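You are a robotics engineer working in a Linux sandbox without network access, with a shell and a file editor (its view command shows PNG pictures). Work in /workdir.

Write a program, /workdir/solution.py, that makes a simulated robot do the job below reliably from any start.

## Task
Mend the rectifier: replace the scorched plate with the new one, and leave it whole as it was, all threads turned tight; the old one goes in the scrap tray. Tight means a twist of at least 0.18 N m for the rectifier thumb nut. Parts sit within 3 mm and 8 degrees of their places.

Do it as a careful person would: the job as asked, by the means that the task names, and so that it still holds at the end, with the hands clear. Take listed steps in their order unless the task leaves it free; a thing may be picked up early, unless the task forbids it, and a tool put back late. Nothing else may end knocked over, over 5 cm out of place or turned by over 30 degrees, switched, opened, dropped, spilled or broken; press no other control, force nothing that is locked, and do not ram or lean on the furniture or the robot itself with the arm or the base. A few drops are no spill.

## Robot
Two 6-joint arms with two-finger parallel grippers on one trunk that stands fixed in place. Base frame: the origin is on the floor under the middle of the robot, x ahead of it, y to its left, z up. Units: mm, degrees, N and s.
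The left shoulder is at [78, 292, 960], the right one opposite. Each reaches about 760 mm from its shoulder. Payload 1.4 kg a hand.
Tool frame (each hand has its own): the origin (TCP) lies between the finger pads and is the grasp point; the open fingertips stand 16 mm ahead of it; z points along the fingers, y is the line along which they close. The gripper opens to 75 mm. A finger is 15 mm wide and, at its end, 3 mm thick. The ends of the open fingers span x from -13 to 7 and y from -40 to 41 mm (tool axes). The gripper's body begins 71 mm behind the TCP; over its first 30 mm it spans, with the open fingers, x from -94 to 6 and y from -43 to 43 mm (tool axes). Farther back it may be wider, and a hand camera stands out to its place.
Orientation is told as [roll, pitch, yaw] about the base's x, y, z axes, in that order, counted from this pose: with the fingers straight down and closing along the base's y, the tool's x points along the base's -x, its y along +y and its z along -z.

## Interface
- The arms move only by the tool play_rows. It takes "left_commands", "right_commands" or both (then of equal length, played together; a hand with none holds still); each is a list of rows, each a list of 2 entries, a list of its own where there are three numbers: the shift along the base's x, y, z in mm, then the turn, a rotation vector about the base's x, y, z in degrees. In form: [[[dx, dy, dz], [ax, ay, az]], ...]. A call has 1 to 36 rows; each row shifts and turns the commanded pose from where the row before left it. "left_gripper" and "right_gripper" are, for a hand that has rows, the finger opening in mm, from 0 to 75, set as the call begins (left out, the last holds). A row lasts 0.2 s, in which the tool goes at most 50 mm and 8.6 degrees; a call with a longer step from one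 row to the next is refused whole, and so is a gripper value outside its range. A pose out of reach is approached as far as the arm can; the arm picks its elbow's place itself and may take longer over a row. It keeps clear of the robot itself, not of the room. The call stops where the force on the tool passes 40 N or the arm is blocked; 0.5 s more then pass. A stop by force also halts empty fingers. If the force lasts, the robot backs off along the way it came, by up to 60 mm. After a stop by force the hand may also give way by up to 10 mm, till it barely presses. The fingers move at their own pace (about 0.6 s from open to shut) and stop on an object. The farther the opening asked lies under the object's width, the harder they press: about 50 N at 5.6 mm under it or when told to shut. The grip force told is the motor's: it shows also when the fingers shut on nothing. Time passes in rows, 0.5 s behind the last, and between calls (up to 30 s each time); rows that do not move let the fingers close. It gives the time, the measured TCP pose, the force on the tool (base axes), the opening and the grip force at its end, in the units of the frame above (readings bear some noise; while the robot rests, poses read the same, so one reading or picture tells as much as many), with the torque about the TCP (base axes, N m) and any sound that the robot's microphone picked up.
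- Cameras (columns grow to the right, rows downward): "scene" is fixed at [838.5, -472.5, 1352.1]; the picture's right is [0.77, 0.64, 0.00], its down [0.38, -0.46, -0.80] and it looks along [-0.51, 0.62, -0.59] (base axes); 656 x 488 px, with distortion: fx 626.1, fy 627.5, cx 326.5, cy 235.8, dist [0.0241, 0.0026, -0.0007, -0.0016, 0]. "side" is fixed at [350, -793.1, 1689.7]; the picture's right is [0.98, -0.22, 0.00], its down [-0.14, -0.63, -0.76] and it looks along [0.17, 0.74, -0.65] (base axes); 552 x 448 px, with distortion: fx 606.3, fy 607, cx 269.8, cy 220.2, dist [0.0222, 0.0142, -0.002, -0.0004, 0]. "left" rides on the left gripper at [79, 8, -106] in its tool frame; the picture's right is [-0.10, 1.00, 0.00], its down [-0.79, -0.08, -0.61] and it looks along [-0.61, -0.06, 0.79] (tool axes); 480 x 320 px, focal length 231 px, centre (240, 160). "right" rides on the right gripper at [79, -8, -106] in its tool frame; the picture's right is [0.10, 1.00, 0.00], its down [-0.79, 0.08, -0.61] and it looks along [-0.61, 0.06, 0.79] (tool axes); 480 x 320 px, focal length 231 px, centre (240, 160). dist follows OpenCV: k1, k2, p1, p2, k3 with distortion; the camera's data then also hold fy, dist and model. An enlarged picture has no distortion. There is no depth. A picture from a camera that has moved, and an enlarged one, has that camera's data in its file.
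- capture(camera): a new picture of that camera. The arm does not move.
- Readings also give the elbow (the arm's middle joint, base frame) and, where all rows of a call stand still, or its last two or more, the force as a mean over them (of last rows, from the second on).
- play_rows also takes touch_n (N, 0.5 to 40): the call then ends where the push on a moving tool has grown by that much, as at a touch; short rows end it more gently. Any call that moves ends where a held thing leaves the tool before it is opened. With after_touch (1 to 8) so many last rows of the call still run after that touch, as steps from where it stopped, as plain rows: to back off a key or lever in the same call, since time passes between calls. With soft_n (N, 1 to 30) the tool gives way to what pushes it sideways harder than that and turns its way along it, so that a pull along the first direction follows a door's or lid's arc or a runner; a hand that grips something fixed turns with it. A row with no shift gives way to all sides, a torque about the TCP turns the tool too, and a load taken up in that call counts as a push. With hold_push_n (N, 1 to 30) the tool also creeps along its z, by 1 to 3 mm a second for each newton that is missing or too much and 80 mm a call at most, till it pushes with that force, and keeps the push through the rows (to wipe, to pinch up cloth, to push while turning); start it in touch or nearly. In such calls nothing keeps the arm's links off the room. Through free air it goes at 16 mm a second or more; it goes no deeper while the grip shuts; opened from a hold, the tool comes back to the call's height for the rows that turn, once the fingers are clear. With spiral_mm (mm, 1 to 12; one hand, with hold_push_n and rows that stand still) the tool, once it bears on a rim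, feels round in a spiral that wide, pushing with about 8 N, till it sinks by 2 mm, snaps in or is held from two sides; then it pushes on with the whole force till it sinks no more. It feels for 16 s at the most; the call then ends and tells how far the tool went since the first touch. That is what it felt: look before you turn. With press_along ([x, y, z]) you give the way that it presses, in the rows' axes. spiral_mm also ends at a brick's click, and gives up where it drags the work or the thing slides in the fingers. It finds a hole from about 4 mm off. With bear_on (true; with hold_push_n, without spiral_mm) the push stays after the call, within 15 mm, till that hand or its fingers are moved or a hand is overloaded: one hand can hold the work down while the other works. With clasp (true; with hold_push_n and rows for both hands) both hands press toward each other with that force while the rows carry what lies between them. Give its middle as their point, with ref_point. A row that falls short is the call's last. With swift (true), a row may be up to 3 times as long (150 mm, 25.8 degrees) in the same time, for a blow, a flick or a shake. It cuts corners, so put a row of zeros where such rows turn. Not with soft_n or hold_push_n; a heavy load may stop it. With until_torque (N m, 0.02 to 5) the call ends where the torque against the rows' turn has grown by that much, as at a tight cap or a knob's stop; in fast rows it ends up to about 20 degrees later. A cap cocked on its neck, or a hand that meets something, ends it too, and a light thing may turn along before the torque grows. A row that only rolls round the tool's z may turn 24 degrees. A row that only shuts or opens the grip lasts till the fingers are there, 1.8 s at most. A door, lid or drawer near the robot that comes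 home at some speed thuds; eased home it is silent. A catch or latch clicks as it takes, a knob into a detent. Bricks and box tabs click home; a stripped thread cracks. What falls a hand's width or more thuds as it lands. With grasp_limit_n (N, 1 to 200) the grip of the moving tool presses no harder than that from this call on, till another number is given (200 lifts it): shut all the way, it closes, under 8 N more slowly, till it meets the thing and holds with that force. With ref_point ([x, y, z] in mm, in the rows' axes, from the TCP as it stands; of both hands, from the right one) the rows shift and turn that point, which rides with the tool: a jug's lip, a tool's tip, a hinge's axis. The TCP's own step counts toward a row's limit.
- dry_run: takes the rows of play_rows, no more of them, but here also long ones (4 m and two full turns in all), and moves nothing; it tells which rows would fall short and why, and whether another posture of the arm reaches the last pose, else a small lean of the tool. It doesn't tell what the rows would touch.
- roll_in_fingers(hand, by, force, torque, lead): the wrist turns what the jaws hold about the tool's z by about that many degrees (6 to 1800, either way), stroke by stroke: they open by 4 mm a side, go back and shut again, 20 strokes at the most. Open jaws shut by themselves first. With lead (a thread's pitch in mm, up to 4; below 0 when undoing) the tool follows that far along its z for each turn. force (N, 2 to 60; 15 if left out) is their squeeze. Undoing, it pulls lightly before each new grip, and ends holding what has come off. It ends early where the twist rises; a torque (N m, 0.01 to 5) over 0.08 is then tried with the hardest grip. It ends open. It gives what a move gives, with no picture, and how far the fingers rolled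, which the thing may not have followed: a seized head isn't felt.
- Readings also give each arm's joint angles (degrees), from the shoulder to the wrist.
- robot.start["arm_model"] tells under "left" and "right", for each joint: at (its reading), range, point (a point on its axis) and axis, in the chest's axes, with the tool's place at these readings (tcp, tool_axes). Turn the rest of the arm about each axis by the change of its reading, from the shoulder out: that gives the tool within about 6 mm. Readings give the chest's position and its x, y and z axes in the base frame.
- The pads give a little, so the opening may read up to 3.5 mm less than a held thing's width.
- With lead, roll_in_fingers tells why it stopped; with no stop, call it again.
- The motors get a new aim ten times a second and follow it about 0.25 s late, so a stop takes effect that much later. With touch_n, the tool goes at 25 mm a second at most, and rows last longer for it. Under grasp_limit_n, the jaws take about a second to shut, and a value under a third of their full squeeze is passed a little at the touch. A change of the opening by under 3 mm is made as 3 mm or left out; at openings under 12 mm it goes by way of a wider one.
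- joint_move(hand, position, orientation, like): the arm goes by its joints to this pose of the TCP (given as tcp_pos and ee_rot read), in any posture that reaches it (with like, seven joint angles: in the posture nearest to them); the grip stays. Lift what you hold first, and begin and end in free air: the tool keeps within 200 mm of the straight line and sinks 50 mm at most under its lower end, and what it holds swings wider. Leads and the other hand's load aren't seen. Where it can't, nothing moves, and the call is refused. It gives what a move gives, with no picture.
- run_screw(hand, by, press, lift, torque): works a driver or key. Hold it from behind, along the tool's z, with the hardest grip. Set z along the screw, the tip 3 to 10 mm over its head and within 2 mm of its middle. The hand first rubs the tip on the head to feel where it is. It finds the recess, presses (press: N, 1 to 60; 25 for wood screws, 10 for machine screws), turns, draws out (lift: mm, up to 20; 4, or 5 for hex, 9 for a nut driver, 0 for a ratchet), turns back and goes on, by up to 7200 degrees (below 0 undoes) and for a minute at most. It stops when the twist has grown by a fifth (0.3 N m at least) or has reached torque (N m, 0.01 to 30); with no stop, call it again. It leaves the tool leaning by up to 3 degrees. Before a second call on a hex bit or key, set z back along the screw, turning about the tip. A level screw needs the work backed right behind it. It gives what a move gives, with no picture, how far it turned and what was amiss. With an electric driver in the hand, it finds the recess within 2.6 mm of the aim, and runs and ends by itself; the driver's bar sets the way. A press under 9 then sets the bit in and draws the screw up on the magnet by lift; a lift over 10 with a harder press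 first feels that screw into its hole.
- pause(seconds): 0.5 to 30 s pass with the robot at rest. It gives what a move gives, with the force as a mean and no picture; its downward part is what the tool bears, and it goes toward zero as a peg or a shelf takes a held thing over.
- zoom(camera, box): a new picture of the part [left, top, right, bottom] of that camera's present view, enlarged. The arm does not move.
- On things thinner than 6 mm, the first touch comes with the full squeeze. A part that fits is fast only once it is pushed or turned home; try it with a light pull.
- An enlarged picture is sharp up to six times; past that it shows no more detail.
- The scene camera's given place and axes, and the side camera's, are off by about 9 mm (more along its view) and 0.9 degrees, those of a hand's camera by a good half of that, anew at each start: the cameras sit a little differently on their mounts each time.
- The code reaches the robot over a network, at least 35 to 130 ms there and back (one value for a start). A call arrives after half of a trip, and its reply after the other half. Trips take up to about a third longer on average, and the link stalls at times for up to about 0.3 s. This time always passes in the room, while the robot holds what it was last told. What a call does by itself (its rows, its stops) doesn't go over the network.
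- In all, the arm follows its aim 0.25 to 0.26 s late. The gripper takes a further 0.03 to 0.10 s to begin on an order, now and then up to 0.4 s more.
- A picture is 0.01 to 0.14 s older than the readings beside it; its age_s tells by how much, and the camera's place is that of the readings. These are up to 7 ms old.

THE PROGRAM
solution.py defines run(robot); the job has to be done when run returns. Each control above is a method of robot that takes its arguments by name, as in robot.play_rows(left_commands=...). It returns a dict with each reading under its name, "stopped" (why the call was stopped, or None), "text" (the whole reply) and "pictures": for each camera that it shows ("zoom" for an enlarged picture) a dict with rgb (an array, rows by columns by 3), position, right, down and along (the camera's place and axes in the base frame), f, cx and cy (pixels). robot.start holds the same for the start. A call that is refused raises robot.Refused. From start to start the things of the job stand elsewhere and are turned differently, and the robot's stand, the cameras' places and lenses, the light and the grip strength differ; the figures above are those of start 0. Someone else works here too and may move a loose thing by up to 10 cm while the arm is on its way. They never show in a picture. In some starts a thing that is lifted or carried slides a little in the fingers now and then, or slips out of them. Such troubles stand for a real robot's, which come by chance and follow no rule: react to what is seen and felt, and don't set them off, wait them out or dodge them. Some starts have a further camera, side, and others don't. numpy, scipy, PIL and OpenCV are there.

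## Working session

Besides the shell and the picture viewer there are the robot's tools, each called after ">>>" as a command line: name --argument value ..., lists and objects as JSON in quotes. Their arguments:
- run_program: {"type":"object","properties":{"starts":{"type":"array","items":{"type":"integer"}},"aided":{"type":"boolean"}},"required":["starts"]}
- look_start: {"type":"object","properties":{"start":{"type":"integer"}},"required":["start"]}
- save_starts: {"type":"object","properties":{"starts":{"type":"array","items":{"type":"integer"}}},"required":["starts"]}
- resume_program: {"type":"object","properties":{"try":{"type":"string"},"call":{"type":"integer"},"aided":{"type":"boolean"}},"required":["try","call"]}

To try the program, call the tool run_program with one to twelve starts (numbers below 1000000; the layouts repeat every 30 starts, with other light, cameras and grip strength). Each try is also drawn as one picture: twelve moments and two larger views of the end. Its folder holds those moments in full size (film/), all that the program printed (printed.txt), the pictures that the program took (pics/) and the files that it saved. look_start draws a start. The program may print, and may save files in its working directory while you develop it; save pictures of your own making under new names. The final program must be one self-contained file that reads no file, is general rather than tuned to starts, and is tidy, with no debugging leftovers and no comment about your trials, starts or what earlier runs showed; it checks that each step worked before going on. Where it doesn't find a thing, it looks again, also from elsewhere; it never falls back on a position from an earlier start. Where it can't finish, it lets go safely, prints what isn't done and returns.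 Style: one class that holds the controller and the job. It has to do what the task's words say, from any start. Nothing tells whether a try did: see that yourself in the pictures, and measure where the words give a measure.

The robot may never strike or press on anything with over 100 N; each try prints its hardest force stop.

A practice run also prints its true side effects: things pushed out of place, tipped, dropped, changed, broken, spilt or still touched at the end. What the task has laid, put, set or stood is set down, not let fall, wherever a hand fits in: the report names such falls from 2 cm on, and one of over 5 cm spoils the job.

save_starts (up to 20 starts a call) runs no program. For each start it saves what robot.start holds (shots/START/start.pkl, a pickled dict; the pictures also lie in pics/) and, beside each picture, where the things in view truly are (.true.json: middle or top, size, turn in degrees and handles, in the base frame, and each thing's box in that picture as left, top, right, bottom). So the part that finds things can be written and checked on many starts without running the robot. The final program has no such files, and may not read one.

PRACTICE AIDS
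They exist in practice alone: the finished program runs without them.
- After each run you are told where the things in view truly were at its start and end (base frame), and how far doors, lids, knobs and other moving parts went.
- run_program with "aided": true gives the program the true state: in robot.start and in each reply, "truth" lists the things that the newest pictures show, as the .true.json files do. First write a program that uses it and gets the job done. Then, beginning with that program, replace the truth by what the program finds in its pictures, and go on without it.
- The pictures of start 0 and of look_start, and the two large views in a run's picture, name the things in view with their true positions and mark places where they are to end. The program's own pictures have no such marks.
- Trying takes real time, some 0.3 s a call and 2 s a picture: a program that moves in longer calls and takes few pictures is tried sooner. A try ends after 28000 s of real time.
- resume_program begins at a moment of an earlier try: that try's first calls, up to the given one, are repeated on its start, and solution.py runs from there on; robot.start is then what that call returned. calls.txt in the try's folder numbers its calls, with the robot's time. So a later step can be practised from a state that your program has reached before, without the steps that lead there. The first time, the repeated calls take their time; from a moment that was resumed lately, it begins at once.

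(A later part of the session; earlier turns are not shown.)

>>> run_program --starts '[272,273,274,275,276,277,278,279,280,281,282,283]'

```text
start 272: the program ran to its end; ended at 1005 s after 451 calls; force stops 0; side effects: none; picture: runs/042_start272/film.png
truly, at the start (base frame, mm): black lug middle [503.0, 164.0, 776.0], turned -45.0 degrees; rectifier plate middle [513.0, 173.0, 784.0], turned -45.0 degrees; rectifier plate middle [513.0, 173.0, 800.0], turned -45.0 degrees; new plate middle [403.0, 276.0, 760.0], turned -45.0 degrees; rectifier plate middle [513.0, 173.0, 832.0], turned -45.0 degrees; red lug middle [503.0, 164.0, 840.0], turned -45.0 degrees; stack insulator middle [513.0, 173.0, 848.0], turned -45.0 degrees; pressure ring middle [513.0, 173.0, 856.0], turned -45.0 degrees; rectifier thumb nut middle [513.0, 173.0, 867.0], turned -45.0 degrees; scorched plate middle [513.0, 173.0, 816.0], turned -45.0 degrees; scrap top [666.0, 82.0, 744.0], turned -9.0 degrees; plate rest middle [403.0, 276.0, 751.0], turned -45.0 degrees; vacuum tube middle [442.0, 421.0, 785.0], turned -45.0 degrees; vacuum tube middle [477.0, 385.0, 787.0], turned -45.0 degrees; vacuum tube middle [513.0, 350.0, 789.0], turned -45.0 degrees; vacuum tube middle [548.0, 315.0, 785.0], turned -45.0 degrees
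truly, at the end (base frame, mm): black lug middle [503.0, 164.0, 776.0], turned -45.0 degrees; rectifier plate middle [513.0, 173.0, 784.0], turned -45.0 degrees; rectifier plate middle [513.0, 173.0, 800.0], turned -45.0 degrees; new plate middle [513.0, 173.0, 816.0], turned -45.0 degrees; rectifier plate middle [513.0, 174.0, 832.0], turned -46.0 degrees; red lug middle [503.0, 164.0, 840.0], turned -47.0 degrees; stack insulator middle [513.0, 173.0, 848.0], turned -54.0 degrees; pressure ring middle [513.0, 173.0, 856.0], turned -40.0 degrees; rectifier thumb nut middle [513.0, 173.0, 867.0], turned -106.0 degrees; scorched plate middle [656.0, 69.0, 748.0], turned -11.0 degrees; scrap top [666.0, 82.0, 744.0], turned -9.0 degrees; plate rest middle [402.0, 276.0, 751.0], turned -45.0 degrees; rectifier block middle [513.0, 173.0, 809.0], turned -45.0 degrees; vacuum tube middle [513.0, 350.0, 789.0], turned -45.0 degrees; vacuum tube middle [548.0, 315.0, 785.0], turned -45.0 degrees; vacuum tube middle [477.0, 385.0, 787.0], turned -45.0 degrees
truly, parts that move: winder spindle turns from 0 (shut) to 360 (open) degrees: 0 at the start, 0 to 0 on the way, 0 at the end; counter reset key slides from 0 (shut) to 2 (open) mm: -0 at the start, -0 to -0 on the way, -0 at the end; winder crank turns from 0 (shut) to 360 (open) degrees: 0 at the start, 0 to 0 on the way, 0 at the end
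The thumb nut is tight: the twist read up to 0.37 N m.
The rectifier is mended.

start 273: the program ran to its end; ended at 975 s after 434 calls; force stops 0; side effects: none; picture: runs/042_start273/film.png
truly, at the start (base frame, mm): black lug middle [468.0, 199.0, 776.0], turned -45.0 degrees; rectifier plate middle [477.0, 209.0, 784.0], turned -45.0 degrees; plate spacer middle [477.0, 209.0, 792.0], turned -45.0 degrees; rectifier plate middle [477.0, 209.0, 800.0], turned -45.0 degrees; plate spacer middle [477.0, 209.0, 808.0], turned -45.0 degrees; new plate middle [368.0, 311.0, 760.0], turned -45.0 degrees; plate spacer middle [477.0, 209.0, 824.0], turned -45.0 degrees; rectifier plate middle [477.0, 209.0, 832.0], turned -45.0 degrees; red lug middle [468.0, 199.0, 840.0], turned -45.0 degrees; stack insulator middle [477.0, 209.0, 848.0], turned -45.0 degrees; pressure ring middle [477.0, 209.0, 856.0], turned -45.0 degrees; rectifier thumb nut middle [477.0, 209.0, 867.0], turned -45.0 degrees; scorched plate middle [477.0, 209.0, 816.0], turned -45.0 degrees; scrap top [555.0, 105.0, 744.0], turned -51.0 degrees; plate rest middle [368.0, 311.0, 751.0], turned -45.0 degrees; vacuum tube middle [407.0, 456.0, 785.0], turned -45.0 degrees
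truly, at the end (base frame, mm): black lug middle [468.0, 199.0, 776.0], turned -46.0 degrees; rectifier plate middle [477.0, 209.0, 784.0], turned -46.0 degrees; plate spacer middle [477.0, 209.0, 792.0], turned -46.0 degrees; rectifier plate middle [477.0, 209.0, 800.0], turned -46.0 degrees; plate spacer middle [477.0, 209.0, 808.0], turned -46.0 degrees; new plate middle [477.0, 208.0, 816.0], turned -46.0 degrees; plate spacer middle [477.0, 208.0, 824.0], turned -37.0 degrees; rectifier plate middle [477.0, 208.0, 832.0], turned -46.0 degrees; red lug middle [467.0, 199.0, 840.0], turned -46.0 degrees; stack insulator middle [477.0, 208.0, 848.0], turned -46.0 degrees; pressure ring middle [477.0, 208.0, 856.0], turned -40.0 degrees; rectifier thumb nut middle [477.0, 208.0, 867.0], turned -109.0 degrees; scorched plate middle [553.0, 105.0, 748.0], turned -22.0 degrees; scrap top [555.0, 105.0, 744.0], turned -51.0 degrees; plate rest middle [368.0, 311.0, 751.0], turned -45.0 degrees; rectifier block middle [477.0, 208.0, 809.0], turned -46.0 degrees
The thumb nut is tight: the twist read up to 0.39 N m.
The rectifier is mended.

start 274: the program ran to its end; ended at 1016 s after 455 calls; force stops 0; side effects: none; picture: runs/042_start274/film.png
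truly, at the start (base frame, mm): black lug middle [503.0, 93.0, 776.0], turned -45.0 degrees; rectifier plate middle [513.0, 103.0, 784.0], turned -45.0 degrees; rectifier plate middle [513.0, 103.0, 800.0], turned -45.0 degrees; new plate middle [403.0, 205.0, 760.0], turned -45.0 degrees; rectifier plate middle [513.0, 103.0, 832.0], turned -45.0 degrees; red lug middle [503.0, 93.0, 840.0], turned -45.0 degrees; stack insulator middle [513.0, 103.0, 848.0], turned -45.0 degrees; pressure ring middle [513.0, 103.0, 856.0], turned -45.0 degrees; rectifier thumb nut middle [513.0, 103.0, 867.0], turned -45.0 degrees; scorched plate middle [513.0, 103.0, 816.0], turned -45.0 degrees; scrap top [566.0, -52.0, 744.0], turned -33.0 degrees; plate rest middle [403.0, 205.0, 751.0], turned -45.0 degrees; vacuum tube middle [442.0, 350.0, 785.0], turned -45.0 degrees; vacuum tube middle [477.0, 315.0, 787.0], turned -45.0 degrees; vacuum tube middle [513.0, 280.0, 789.0], turned -45.0 degrees; vacuum tube middle [548.0, 244.0, 785.0], turned -45.0 degrees
truly, at the end (base frame, mm): black lug middle [503.0, 93.0, 776.0], turned -45.0 degrees; rectifier plate middle [513.0, 103.0, 784.0], turned -45.0 degrees; rectifier plate middle [513.0, 103.0, 800.0], turned -45.0 degrees; new plate middle [512.0, 102.0, 816.0], turned -46.0 degrees; rectifier plate middle [512.0, 103.0, 832.0], turned -46.0 degrees; red lug middle [502.0, 93.0, 840.0], turned -46.0 degrees; stack insulator middle [512.0, 103.0, 848.0], turned -28.0 degrees; pressure ring middle [512.0, 103.0, 856.0], turned -38.0 degrees; rectifier thumb nut middle [513.0, 103.0, 867.0], turned -104.0 degrees; scorched plate middle [550.0, -37.0, 748.0], turned -35.0 degrees; scrap top [566.0, -52.0, 744.0], turned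 -33.0 degrees; plate rest middle [401.0, 205.0, 751.0], turned -45.0 degrees; vacuum tube middle [513.0, 280.0, 789.0], turned -45.0 degrees; rectifier block middle [513.0, 103.0, 809.0], turned -45.0 degrees; vacuum tube middle [477.0, 315.0, 787.0], turned -45.0 degrees; vacuum tube middle [548.0, 244.0, 785.0], turned -45.0 degrees
truly, parts that move: winder spindle turns from 0 (shut) to 360 (open) degrees: 0 at the start, 0 to 0 on the way, 0 at the end
The thumb nut is tight: the twist read up to 0.33 N m.
The rectifier is mended.

start 275: the program ran to its end; ended at 1039 s after 456 calls; force stops 0; side effects: none; picture: runs/042_start275/film.png
truly, at the start (base frame, mm): black lug middle [468.0, 128.0, 776.0], turned -45.0 degrees; rectifier plate middle [477.0, 138.0, 784.0], turned -45.0 degrees; plate spacer middle [477.0, 138.0, 792.0], turned -45.0 degrees; rectifier plate middle [477.0, 138.0, 800.0], turned -45.0 degrees; plate spacer middle [477.0, 138.0, 808.0], turned -45.0 degrees; new plate middle [368.0, 240.0, 760.0], turned -45.0 degrees; plate spacer middle [477.0, 138.0, 824.0], turned -45.0 degrees; rectifier plate middle [477.0, 138.0, 832.0], turned -45.0 degrees; red lug middle [468.0, 128.0, 840.0], turned -45.0 degrees; stack insulator middle [477.0, 138.0, 848.0], turned -45.0 degrees; pressure ring middle [477.0, 138.0, 856.0], turned -45.0 degrees; rectifier thumb nut middle [477.0, 138.0, 867.0], turned -45.0 degrees; scorched plate middle [477.0, 138.0, 816.0], turned -45.0 degrees; scrap top [575.0, -2.0, 744.0], turned -49.0 degrees; plate rest middle [368.0, 240.0, 751.0], turned -45.0 degrees; vacuum tube middle [442.0, 350.0, 787.0], turned -45.0 degrees
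truly, at the end (base frame, mm): black lug middle [468.0, 129.0, 776.0], turned -46.0 degrees; rectifier plate middle [477.0, 139.0, 784.0], turned -46.0 degrees; plate spacer middle [477.0, 139.0, 792.0], turned -46.0 degrees; rectifier plate middle [477.0, 139.0, 800.0], turned -46.0 degrees; plate spacer middle [477.0, 139.0, 808.0], turned -46.0 degrees; new plate middle [477.0, 139.0, 816.0], turned -47.0 degrees; plate spacer middle [477.0, 139.0, 824.0], turned -26.0 degrees; rectifier plate middle [477.0, 139.0, 832.0], turned -47.0 degrees; red lug middle [467.0, 130.0, 840.0], turned -48.0 degrees; stack insulator middle [477.0, 139.0, 848.0], turned -40.0 degrees; pressure ring middle [477.0, 139.0, 856.0], turned -40.0 degrees; rectifier thumb nut middle [477.0, 138.0, 867.0], turned -102.0 degrees; scorched plate middle [578.0, -3.0, 748.0], turned -31.0 degrees; scrap top [575.0, -2.0, 744.0], turned -49.0 degrees; plate rest middle [367.0, 241.0, 751.0], turned -45.0 degrees; rectifier block middle [477.0, 138.0, 809.0], turned -46.0 degrees
The thumb nut is tight: the twist read up to 0.45 N m.
The rectifier is mended.

start 276: the program ran to its end; ended at 959 s after 436 calls; force stops 0; side effects: none; picture: runs/042_start276/film.png
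truly, at the start (base frame, mm): black lug middle [503.0, 164.0, 776.0], turned -45.0 degrees; rectifier plate middle [513.0, 173.0, 784.0], turned -45.0 degrees; plate spacer middle [513.0, 173.0, 792.0], turned -45.0 degrees; rectifier plate middle [513.0, 173.0, 800.0], turned -45.0 degrees; plate spacer middle [513.0, 173.0, 808.0], turned -45.0 degrees; new plate middle [403.0, 276.0, 760.0], turned -45.0 degrees; plate spacer middle [513.0, 173.0, 824.0], turned -45.0 degrees; rectifier plate middle [513.0, 173.0, 832.0], turned -45.0 degrees; red lug middle [503.0, 164.0, 840.0], turned -45.0 degrees; stack insulator middle [513.0, 173.0, 848.0], turned -45.0 degrees; pressure ring middle [513.0, 173.0, 856.0], turned -45.0 degrees; rectifier thumb nut middle [513.0, 173.0, 867.0], turned -45.0 degrees; scorched plate middle [513.0, 173.0, 816.0], turned -45.0 degrees; scrap top [649.0, 86.0, 744.0], turned -22.0 degrees; plate rest middle [403.0, 276.0, 751.0], turned -45.0 degrees; vacuum tube middle [477.0, 386.0, 787.0], turned -45.0 degrees
truly, at the end (base frame, mm): black lug middle [503.0, 163.0, 776.0], turned -46.0 degrees; rectifier plate middle [512.0, 173.0, 784.0], turned -46.0 degrees; plate spacer middle [512.0, 173.0, 792.0], turned -46.0 degrees; rectifier plate middle [512.0, 173.0, 800.0], turned -46.0 degrees; plate spacer middle [512.0, 173.0, 808.0], turned -46.0 degrees; new plate middle [512.0, 173.0, 816.0], turned -46.0 degrees; plate spacer middle [513.0, 173.0, 824.0], turned -44.0 degrees; rectifier plate middle [513.0, 173.0, 832.0], turned -46.0 degrees; red lug middle [503.0, 164.0, 840.0], turned -47.0 degrees; stack insulator middle [513.0, 173.0, 848.0], turned -45.0 degrees; pressure ring middle [513.0, 173.0, 856.0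], turned -41.0 degrees; rectifier thumb nut middle [513.0, 173.0, 867.0], turned -105.0 degrees; scorched plate middle [634.0, 84.0, 748.0], turned -11.0 degrees; scrap top [649.0, 86.0, 744.0], turned -22.0 degrees; plate rest middle [401.0, 275.0, 751.0], turned -45.0 degrees; rectifier block middle [513.0, 173.0, 809.0], turned -46.0 degrees
The thumb nut is tight: the twist read up to 0.41 N m.
The rectifier is mended.

start 277: the program ran to its end; ended at 1086 s after 486 calls; force stops 0; side effects: none; picture: runs/042_start277/film.png
truly, at the start (base frame, mm): black lug middle [503.0, 164.0, 776.0], turned -45.0 degrees; rectifier plate middle [513.0, 173.0, 784.0], turned -45.0 degrees; plate spacer middle [513.0, 173.0, 792.0], turned -45.0 degrees; rectifier plate middle [513.0, 173.0, 800.0], turned -45.0 degrees; plate spacer middle [513.0, 173.0, 808.0], turned -45.0 degrees; new plate middle [403.0, 276.0, 760.0], turned -45.0 degrees; plate spacer middle [513.0, 173.0, 824.0], turned -45.0 degrees; rectifier plate middle [513.0, 173.0, 832.0], turned -45.0 degrees; red lug middle [503.0, 164.0, 840.0], turned -45.0 degrees; stack insulator middle [513.0, 173.0, 848.0], turned -45.0 degrees; pressure ring middle [513.0, 173.0, 856.0], turned -45.0 degrees; rectifier thumb nut middle [513.0, 173.0, 867.0], turned -45.0 degrees; scorched plate middle [513.0, 173.0, 816.0], turned -45.0 degrees; scrap top [632.0, 92.0, 744.0], turned -32.0 degrees; plate rest middle [403.0, 276.0, 751.0], turned -45.0 degrees; vacuum tube middle [442.0, 421.0, 785.0], turned -45.0 degrees
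truly, at the end (base frame, mm): black lug middle [503.0, 164.0, 776.0], turned -46.0 degrees; rectifier plate middle [513.0, 173.0, 784.0], turned -46.0 degrees; plate spacer middle [513.0, 173.0, 792.0], turned -46.0 degrees; rectifier plate middle [513.0, 173.0, 800.0], turned -46.0 degrees; plate spacer middle [513.0, 173.0, 808.0], turned -46.0 degrees; new plate middle [512.0, 173.0, 816.0], turned -46.0 degrees; plate spacer middle [512.0, 173.0, 824.0], turned -39.0 degrees; rectifier plate middle [512.0, 173.0, 832.0], turned -47.0 degrees; red lug middle [502.0, 164.0, 840.0], turned -47.0 degrees; stack insulator middle [512.0, 173.0, 848.0], turned -64.0 degrees; pressure ring middle [512.0, 173.0, 856.0], turned -41.0 degrees; rectifier thumb nut middle [513.0, 173.0, 867.0], turned -107.0 degrees; scorched plate middle [630.0, 88.0, 748.0], turned -11.0 degrees; scrap top [632.0, 92.0, 744.0], turned -32.0 degrees; plate rest middle [401.0, 275.0, 751.0], turned -45.0 degrees; rectifier block middle [513.0, 173.0, 809.0], turned -46.0 degrees
Trouble: stopped in row 16 (left hand): the held thing left the tool; the commanded pose is now the measured one
The thumb nut is tight: the twist read up to 0.43 N m.
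The rectifier is mended.

start 278: the program ran to its end; ended at 1086 s after 492 calls; force stops 0; side effects: none; picture: runs/042_start278/film.png
truly, at the start (base frame, mm): black lug middle [538.0, 129.0, 776.0], turned -45.0 degrees; rectifier plate middle [548.0, 138.0, 784.0], turned -45.0 degrees; rectifier plate middle [548.0, 138.0, 800.0], turned -45.0 degrees; new plate middle [438.0, 241.0, 760.0], turned -45.0 degrees; rectifier plate middle [548.0, 138.0, 832.0], turned -45.0 degrees; red lug middle [538.0, 129.0, 840.0], turned -45.0 degrees; stack insulator middle [548.0, 138.0, 848.0], turned -45.0 degrees; pressure ring middle [548.0, 138.0, 856.0], turned -45.0 degrees; rectifier thumb nut middle [548.0, 138.0, 867.0], turned -45.0 degrees; scorched plate middle [548.0, 138.0, 816.0], turned -45.0 degrees; scrap top [684.0, 31.0, 744.0], turned -50.0 degrees; plate rest middle [438.0, 241.0, 751.0], turned -45.0 degrees; vacuum tube middle [477.0, 386.0, 785.0], turned -45.0 degrees; vacuum tube middle [513.0, 350.0, 787.0], turned -45.0 degrees; vacuum tube middle [548.0, 315.0, 789.0], turned -45.0 degrees; vacuum tube middle [583.0, 280.0, 785.0], turned -45.0 degrees
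truly, at the end (base frame, mm): black lug middle [538.0, 129.0, 776.0], turned -45.0 degrees; rectifier plate middle [548.0, 138.0, 784.0], turned -45.0 degrees; rectifier plate middle [548.0, 138.0, 800.0], turned -45.0 degrees; new plate middle [548.0, 138.0, 816.0], turned -45.0 degrees; rectifier plate middle [548.0, 138.0, 832.0], turned -46.0 degrees; red lug middle [539.0, 129.0, 840.0], turned -46.0 degrees; stack insulator middle [548.0, 138.0, 848.0], turned -57.0 degrees; pressure ring middle [548.0, 138.0, 856.0], turned -45.0 degrees; rectifier thumb nut middle [548.0, 138.0, 867.0], turned -112.0 degrees; scorched plate middle [673.0, 30.0, 748.0], turned -14.0 degrees; scrap top [684.0, 31.0, 744.0], turned -50.0 degrees; plate rest middle [436.0, 241.0, 751.0], turned -45.0 degrees; rectifier block middle [548.0, 138.0, 809.0], turned -45.0 degrees; vacuum tube middle [548.0, 315.0, 789.0], turned -45.0 degrees; vacuum tube middle [583.0, 280.0, 785.0], turned -45.0 degrees; vacuum tube middle [513.0, 350.0, 787.0], turned -45.0 degrees
truly, parts that move: winder spindle turns from 0 (shut) to 360 (open) degrees: 0 at the start, 0 to 0 on the way, 0 at the end; counter reset key slides from 0 (shut) to 2 (open) mm: -0 at the start, -0 to -0 on the way, -0 at the end; winder crank turns from 0 (shut) to 360 (open) degrees: 0 at the start, 0 to 0 on the way, 0 at the end
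The thumb nut is tight: the twist read up to 0.39 N m.
The rectifier is mended.

start 279: the program ran to its end; ended at 1005 s after 446 calls; force stops 0; side effects: none; picture: runs/042_start279/film.png
truly, at the start (base frame, mm): black lug middle [503.0, 164.0, 776.0], turned -45.0 degrees; rectifier plate middle [513.0, 173.0, 784.0], turned -45.0 degrees; plate spacer middle [513.0, 173.0, 792.0], turned -45.0 degrees; rectifier plate middle [513.0, 173.0, 800.0], turned -45.0 degrees; plate spacer middle [513.0, 173.0, 808.0], turned -45.0 degrees; new plate middle [403.0, 276.0, 760.0], turned -45.0 degrees; plate spacer middle [513.0, 173.0, 824.0], turned -45.0 degrees; rectifier plate middle [513.0, 173.0, 832.0], turned -45.0 degrees; red lug middle [503.0, 164.0, 840.0], turned -45.0 degrees; stack insulator middle [513.0, 173.0, 848.0], turned -45.0 degrees; pressure ring middle [513.0, 173.0, 856.0], turned -45.0 degrees; rectifier thumb nut middle [513.0, 173.0, 867.0], turned -45.0 degrees; scorched plate middle [513.0, 173.0, 816.0], turned -45.0 degrees; scrap top [458.0, 66.0, 744.0], turned -43.0 degrees; plate rest middle [403.0, 276.0, 751.0], turned -45.0 degrees; vacuum tube middle [477.0, 385.0, 787.0], turned -45.0 degrees
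truly, at the end (base frame, mm): black lug middle [503.0, 164.0, 776.0], turned -45.0 degrees; rectifier plate middle [513.0, 173.0, 784.0], turned -45.0 degrees; plate spacer middle [513.0, 173.0, 792.0], turned -45.0 degrees; rectifier plate middle [513.0, 173.0, 800.0], turned -45.0 degrees; plate spacer middle [513.0, 173.0, 808.0], turned -46.0 degrees; new plate middle [512.0, 173.0, 816.0], turned -45.0 degrees; plate spacer middle [512.0, 173.0, 824.0], turned -42.0 degrees; rectifier plate middle [512.0, 173.0, 832.0], turned -46.0 degrees; red lug middle [503.0, 164.0, 840.0], turned -46.0 degrees; stack insulator middle [512.0, 173.0, 848.0], turned -43.0 degrees; pressure ring middle [512.0, 173.0, 856.0], turned -46.0 degrees; rectifier thumb nut middle [513.0, 173.0, 867.0], turned -100.0 degrees; scorched plate middle [455.0, 65.0, 748.0], turned -31.0 degrees; scrap top [458.0, 66.0, 744.0], turned -43.0 degrees; plate rest middle [401.0, 275.0, 751.0], turned -45.0 degrees; rectifier block middle [513.0, 173.0, 809.0], turned -45.0 degrees
The thumb nut is tight: the twist read up to 0.39 N m.
The rectifier is mended.

start 280: the program ran to its end; ended at 1059 s after 483 calls; force stops 0; side effects: none; picture: runs/042_start280/film.png
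truly, at the start (base frame, mm): black lug middle [468.0, 58.0, 776.0], turned -45.0 degrees; rectifier plate middle [477.0, 67.0, 784.0], turned -45.0 degrees; rectifier plate middle [477.0, 67.0, 800.0], turned -45.0 degrees; new plate middle [368.0, 170.0, 760.0], turned -45.0 degrees; rectifier plate middle [477.0, 67.0, 832.0], turned -45.0 degrees; red lug middle [468.0, 58.0, 840.0], turned -45.0 degrees; stack insulator middle [477.0, 67.0, 848.0], turned -45.0 degrees; pressure ring middle [477.0, 67.0, 856.0], turned -45.0 degrees; rectifier thumb nut middle [477.0, 67.0, 867.0], turned -45.0 degrees; scorched plate middle [477.0, 67.0, 816.0], turned -45.0 degrees; scrap top [578.0, -48.0, 744.0], turned -8.0 degrees; plate rest middle [368.0, 170.0, 751.0], turned -45.0 degrees; vacuum tube middle [442.0, 279.0, 787.0], turned -45.0 degrees; vacuum tube middle [406.0, 315.0, 785.0], turned -45.0 degrees; vacuum tube middle [477.0, 244.0, 789.0], turned -45.0 degrees; vacuum tube middle [513.0, 209.0, 785.0], turned -45.0 degrees
truly, at the end (base frame, mm): black lug middle [468.0, 58.0, 776.0], turned -45.0 degrees; rectifier plate middle [477.0, 67.0, 784.0], turned -45.0 degrees; rectifier plate middle [477.0, 67.0, 800.0], turned -45.0 degrees; new plate middle [477.0, 68.0, 816.0], turned -45.0 degrees; rectifier plate middle [477.0, 68.0, 832.0], turned -46.0 degrees; red lug middle [468.0, 58.0, 840.0], turned -46.0 degrees; stack insulator middle [478.0, 67.0, 848.0], turned -46.0 degrees; pressure ring middle [478.0, 67.0, 856.0], turned -37.0 degrees; rectifier thumb nut middle [477.0, 67.0, 867.0], turned -97.0 degrees; scorched plate middle [579.0, -47.0, 748.0], turned -25.0 degrees; scrap top [578.0, -48.0, 744.0], turned -8.0 degrees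; plate rest middle [368.0, 170.0, 751.0], turned -45.0 degrees; vacuum tube middle [477.0, 244.0, 789.0], turned -45.0 degrees; vacuum tube middle [442.0, 279.0, 787.0], turned -45.0 degrees; rectifier block middle [477.0, 67.0, 809.0], turned -45.0 degrees; vacuum tube middle [513.0, 209.0, 785.0], turned -45.0 degrees
truly, parts that move: winder spindle turns from 0 (shut) to 360 (open) degrees: 0 at the start, 0 to 0 on the way, 0 at the end; counter reset key slides from 0 (shut) to 2 (open) mm: -0 at the start, -0 to -0 on the way, -0 at the end
The thumb nut is tight: the twist read up to 0.43 N m.
The rectifier is mended.

start 281: the program ran to its end; ended at 1020 s after 457 calls; force stops 0; side effects: none; picture: runs/042_start281/film.png
truly, at the start (base frame, mm): black lug middle [503.0, 93.0, 776.0], turned -45.0 degrees; rectifier plate middle [513.0, 103.0, 784.0], turned -45.0 degrees; plate spacer middle [513.0, 103.0, 792.0], turned -45.0 degrees; rectifier plate middle [513.0, 103.0, 800.0], turned -45.0 degrees; plate spacer middle [513.0, 103.0, 808.0], turned -45.0 degrees; new plate middle [403.0, 205.0, 760.0], turned -45.0 degrees; plate spacer middle [513.0, 103.0, 824.0], turned -45.0 degrees; rectifier plate middle [513.0, 103.0, 832.0], turned -45.0 degrees; red lug middle [503.0, 93.0, 840.0], turned -45.0 degrees; stack insulator middle [513.0, 103.0, 848.0], turned -45.0 degrees; pressure ring middle [513.0, 103.0, 856.0], turned -45.0 degrees; rectifier thumb nut middle [513.0, 103.0, 867.0], turned -45.0 degrees; scorched plate middle [513.0, 103.0, 816.0], turned -45.0 degrees; scrap top [611.0, -49.0, 744.0], turned -69.0 degrees; plate rest middle [403.0, 205.0, 751.0], turned -45.0 degrees; vacuum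 tube middle [477.0, 315.0, 787.0], turned -45.0 degrees
truly, at the end (base frame, mm): black lug middle [503.0, 93.0, 776.0], turned -45.0 degrees; rectifier plate middle [513.0, 102.0, 784.0], turned -45.0 degrees; plate spacer middle [513.0, 102.0, 792.0], turned -45.0 degrees; rectifier plate middle [513.0, 102.0, 800.0], turned -45.0 degrees; plate spacer middle [513.0, 102.0, 808.0], turned -45.0 degrees; new plate middle [512.0, 102.0, 816.0], turned -45.0 degrees; plate spacer middle [513.0, 102.0, 824.0], turned -39.0 degrees; rectifier plate middle [513.0, 102.0, 832.0], turned -46.0 degrees; red lug middle [503.0, 92.0, 840.0], turned -46.0 degrees; stack insulator middle [513.0, 102.0, 848.0], turned -52.0 degrees; pressure ring middle [513.0, 102.0, 856.0], turned -39.0 degrees; rectifier thumb nut middle [513.0, 102.0, 867.0], turned -94.0 degrees; scorched plate middle [610.0, -49.0, 748.0], turned -33.0 degrees; scrap top [611.0, -49.0, 744.0], turned -69.0 degrees; plate rest middle [401.0, 205.0, 751.0], turned -45.0 degrees; rectifier block middle [513.0, 102.0, 809.0], turned -45.0 degrees
Trouble: the fingers missed the red lug
The thumb nut is tight: the twist read up to 0.42 N m.
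The rectifier is mended.

start 282: the program ran to its end; ended at 1140 s after 531 calls; force stops 0; side effects: none; picture: runs/042_start282/film.png
truly, at the start (base frame, mm): black lug middle [503.0, 22.0, 776.0], turned -45.0 degrees; rectifier plate middle [513.0, 32.0, 784.0], turned -45.0 degrees; plate spacer middle [513.0, 32.0, 792.0], turned -45.0 degrees; rectifier plate middle [513.0, 32.0, 800.0], turned -45.0 degrees; plate spacer middle [513.0, 32.0, 808.0], turned -45.0 degrees; new plate middle [403.0, 135.0, 760.0], turned -45.0 degrees; plate spacer middle [513.0, 32.0, 824.0], turned -45.0 degrees; rectifier plate middle [513.0, 32.0, 832.0], turned -45.0 degrees; red lug middle [503.0, 22.0, 840.0], turned -45.0 degrees; stack insulator middle [513.0, 32.0, 848.0], turned -45.0 degrees; pressure ring middle [513.0, 32.0, 856.0], turned -45.0 degrees; rectifier thumb nut middle [513.0, 32.0, 867.0], turned -45.0 degrees; scorched plate middle [513.0, 32.0, 816.0], turned -45.0 degrees; scrap top [569.0, -115.0, 744.0], turned -11.0 degrees; plate rest middle [403.0, 135.0, 751.0], turned -45.0 degrees; rectifier block middle [513.0, 32.0, 809.0], turned -45.0 degrees
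truly, at the end (base frame, mm): black lug middle [503.0, 22.0, 776.0], turned -45.0 degrees; rectifier plate middle [513.0, 32.0, 784.0], turned -45.0 degrees; plate spacer middle [513.0, 32.0, 792.0], turned -45.0 degrees; rectifier plate middle [513.0, 32.0, 800.0], turned -45.0 degrees; plate spacer middle [512.0, 31.0, 808.0], turned -45.0 degrees; new plate middle [512.0, 32.0, 816.0], turned -45.0 degrees; plate spacer middle [513.0, 33.0, 824.0], turned -37.0 degrees; rectifier plate middle [512.0, 32.0, 832.0], turned -46.0 degrees; red lug middle [503.0, 23.0, 840.0], turned -46.0 degrees; stack insulator middle [512.0, 32.0, 848.0], turned -47.0 degrees; pressure ring middle [513.0, 33.0, 856.0], turned -40.0 degrees; rectifier thumb nut middle [513.0, 32.0, 867.0], turned -37.0 degrees; scorched plate middle [557.0, -109.0, 748.0], turned -40.0 degrees; scrap top [569.0, -115.0, 744.0], turned -11.0 degrees; plate rest middle [401.0, 135.0, 751.0], turned -45.0 degrees; vacuum tube middle [513.0, 209.0, 789.0], turned -45.0 degrees
The thumb nut is tight: the twist read up to 0.44 N m.
The rectifier is mended.

start 283: the program ran to its end; ended at 1122 s after 506 calls; force stops 0; side effects: none; picture: runs/042_start283/film.png
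truly, at the start (base frame, mm): black lug middle [468.0, 199.0, 776.0], turned -45.0 degrees; rectifier plate middle [477.0, 209.0, 784.0], turned -45.0 degrees; rectifier plate middle [477.0, 209.0, 800.0], turned -45.0 degrees; new plate middle [368.0, 311.0, 760.0], turned -45.0 degrees; rectifier plate middle [477.0, 209.0, 832.0], turned -45.0 degrees; red lug middle [468.0, 199.0, 840.0], turned -45.0 degrees; stack insulator middle [477.0, 209.0, 848.0], turned -45.0 degrees; pressure ring middle [477.0, 209.0, 856.0], turned -45.0 degrees; rectifier thumb nut middle [477.0, 209.0, 867.0], turned -45.0 degrees; scorched plate middle [477.0, 209.0, 816.0], turned -45.0 degrees; scrap top [593.0, 79.0, 744.0], turned -31.0 degrees; plate rest middle [368.0, 311.0, 751.0], turned -45.0 degrees; vacuum tube middle [442.0, 421.0, 787.0], turned -45.0 degrees; vacuum tube middle [407.0, 456.0, 785.0], turned -45.0 degrees; vacuum tube middle [477.0, 385.0, 789.0], turned -45.0 degrees; vacuum tube middle [513.0, 350.0, 785.0], turned -45.0 degrees
truly, at the end (base frame, mm): black lug middle [466.0, 200.0, 776.0], turned -47.0 degrees; rectifier plate middle [476.0, 209.0, 784.0], turned -47.0 degrees; rectifier plate middle [476.0, 209.0, 800.0], turned -47.0 degrees; new plate middle [476.0, 209.0, 816.0], turned -47.0 degrees; rectifier plate middle [476.0, 209.0, 832.0], turned -48.0 degrees; red lug middle [466.0, 200.0, 840.0], turned -48.0 degrees; stack insulator middle [476.0, 209.0, 848.0], turned -45.0 degrees; pressure ring middle [476.0, 209.0, 856.0], turned -42.0 degrees; rectifier thumb nut middle [476.0, 209.0, 867.0], turned -113.0 degrees; scorched plate middle [597.0, 80.0, 748.0], turned -23.0 degrees; scrap top [593.0, 79.0, 744.0], turned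 -31.0 degrees; plate rest middle [367.0, 311.0, 751.0], turned -45.0 degrees; rectifier block middle [476.0, 209.0, 809.0], turned -47.0 degrees; vacuum tube middle [477.0, 385.0, 789.0], turned -45.0 degrees; vacuum tube middle [513.0, 350.0, 785.0], turned -45.0 degrees; vacuum tube middle [442.0, 421.0, 787.0], turned -45.0 degrees
truly, parts that move: winder spindle turns from 0 (shut) to 360 (open) degrees: 0 at the start, 0 to 0 on the way, 0 at the end; counter reset key slides from 0 (shut) to 2 (open) mm: -0 at the start, -0 to -0 on the way, -0 at the end; winder crank turns from 0 (shut) to 360 (open) degrees: 0 at the start, 0 to 0 on the way, 0 at the end
Trouble: stopped in row 7 (left hand): the held thing left the tool; the commanded pose is now the measured one
Trouble: stopped in row 11 (left hand): the held thing left the tool; the commanded pose is now the measured one
The thumb nut is tight: the twist read up to 0.41 N m.
The rectifier is mended.
```

```bash
cd /workdir && cmp solution.py tmp/final_v10.py && echo same && python -m py_compile solution.py && wc -l solution.py && grep -n -i -E "open\(|pickle|truth|imwrite|np\.save|np\.load" solution.py; ls runs | grep '^042'; for s in 277 281 283; do echo "== $s"; ls runs/042_start$s; cat runs/042_start$s/printed.txt; done
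```

```text
same
1404 solution.py
042_start272
042_start273
042_start274
042_start275
042_start276
042_start277
042_start278
042_start279
042_start280
042_start281
042_start282
042_start283
== 277
calls.txt
film
film.png
pics
printed.txt
solution.py
Trouble: stopped in row 16 (left hand): the held thing left the tool; the commanded pose is now the measured one
The thumb nut is tight: the twist read up to 0.43 N m.
The rectifier is mended.
== 281
calls.txt
film
film.png
pics
printed.txt
solution.py
Trouble: the fingers missed the red lug
The thumb nut is tight: the twist read up to 0.42 N m.
The rectifier is mended.
== 283
calls.txt
film
film.png
pics
printed.txt
solution.py
Trouble: stopped in row 7 (left hand): the held thing left the tool; the commanded pose is now the measured one
Trouble: stopped in row 11 (left hand): the held thing left the tool; the commanded pose is now the measured one
The thumb nut is tight: the twist read up to 0.41 N m.
The rectifier is mended.
```

View /workdir/runs/042_start277/film.png

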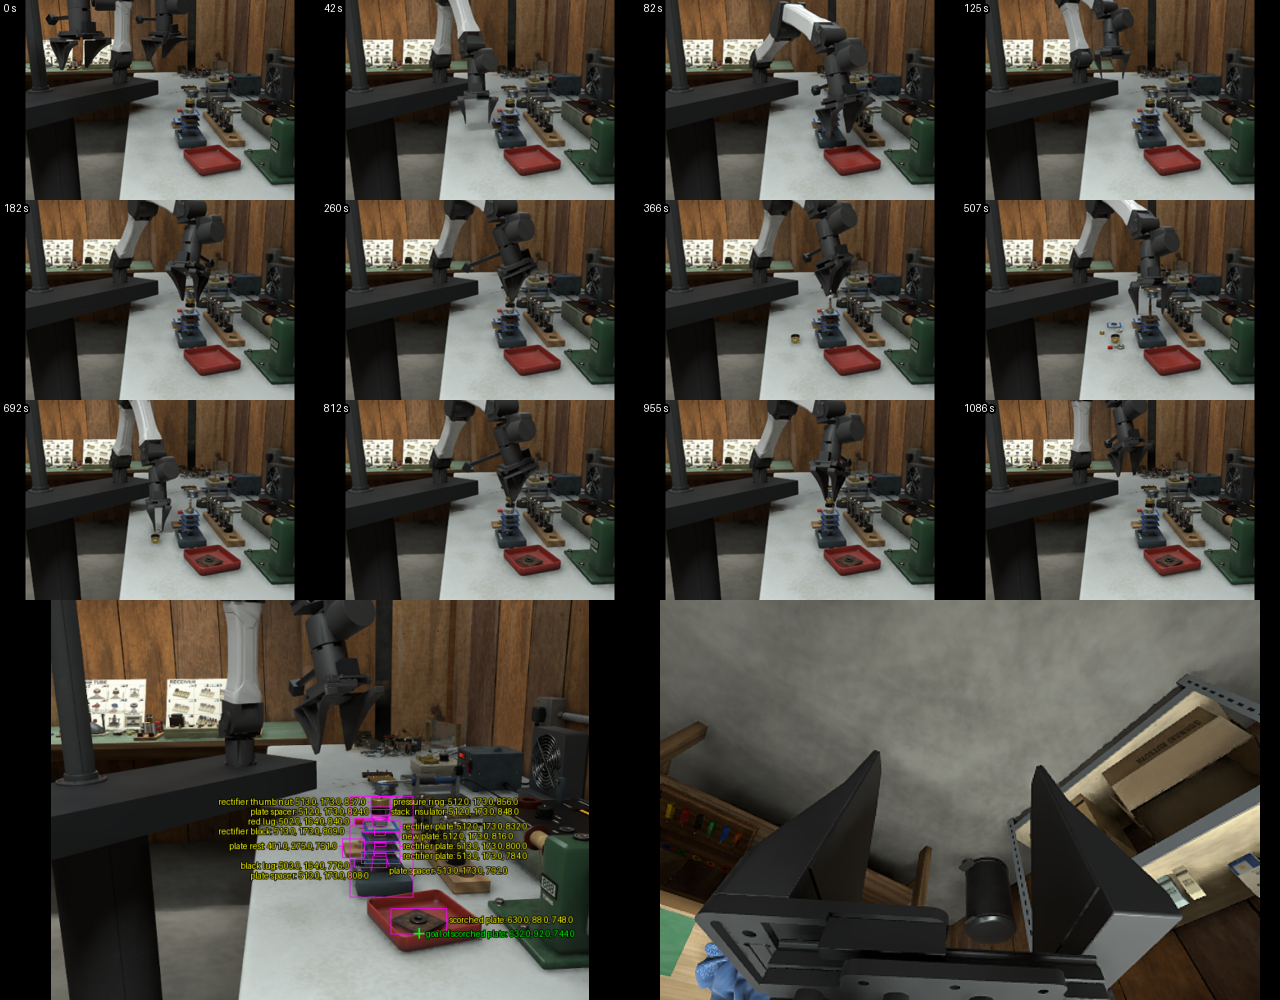

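View /workdir/runs/042_start283/film.png

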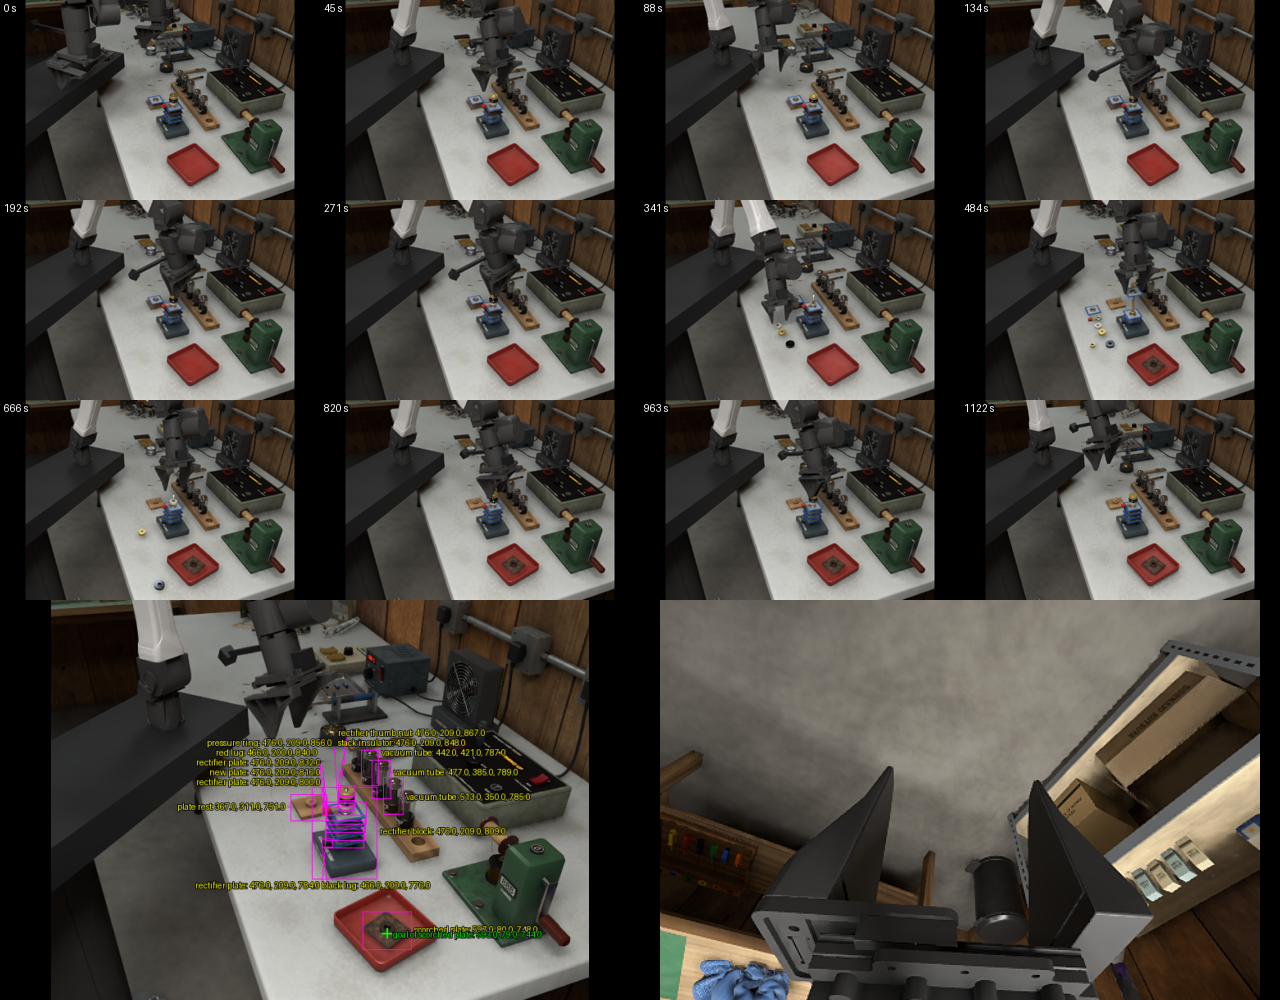

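```bash
cd /workdir && for s in 277 283; do echo "== $s"; wc -l runs/042_start$s/calls.txt; head -3 runs/042_start$s/calls.txt | cut -c1-250; grep -n -i -B2 -A4 "left the tool" runs/042_start$s/calls.txt | cut -c1-260; ls runs/042_start$s/film; ls runs/042_start$s/pics | wc -l; done; cmp solution.py runs/042_start283/solution.py && echo "same as run"
```

```text
== 277
486 runs/042_start277/calls.txt
1 4.3 s play_rows
2 4.4 s capture
3 8.2 s play_rows
00_0s.png
01_42s.png
02_82s.png
03_125s.png
04_182s.png
05_260s.png
06_366s.png
07_507s.png
08_692s.png
09_812s.png
10_955s.png
11_1086s.png
250
== 283
506 runs/042_start283/calls.txt
1 4.4 s play_rows
2 4.6 s capture
3 8.3 s play_rows
00_0s.png
01_45s.png
02_88s.png
03_134s.png
04_192s.png
05_271s.png
06_341s.png
07_484s.png
08_666s.png
09_820s.png
10_963s.png
11_1122s.png
254
same as run
```

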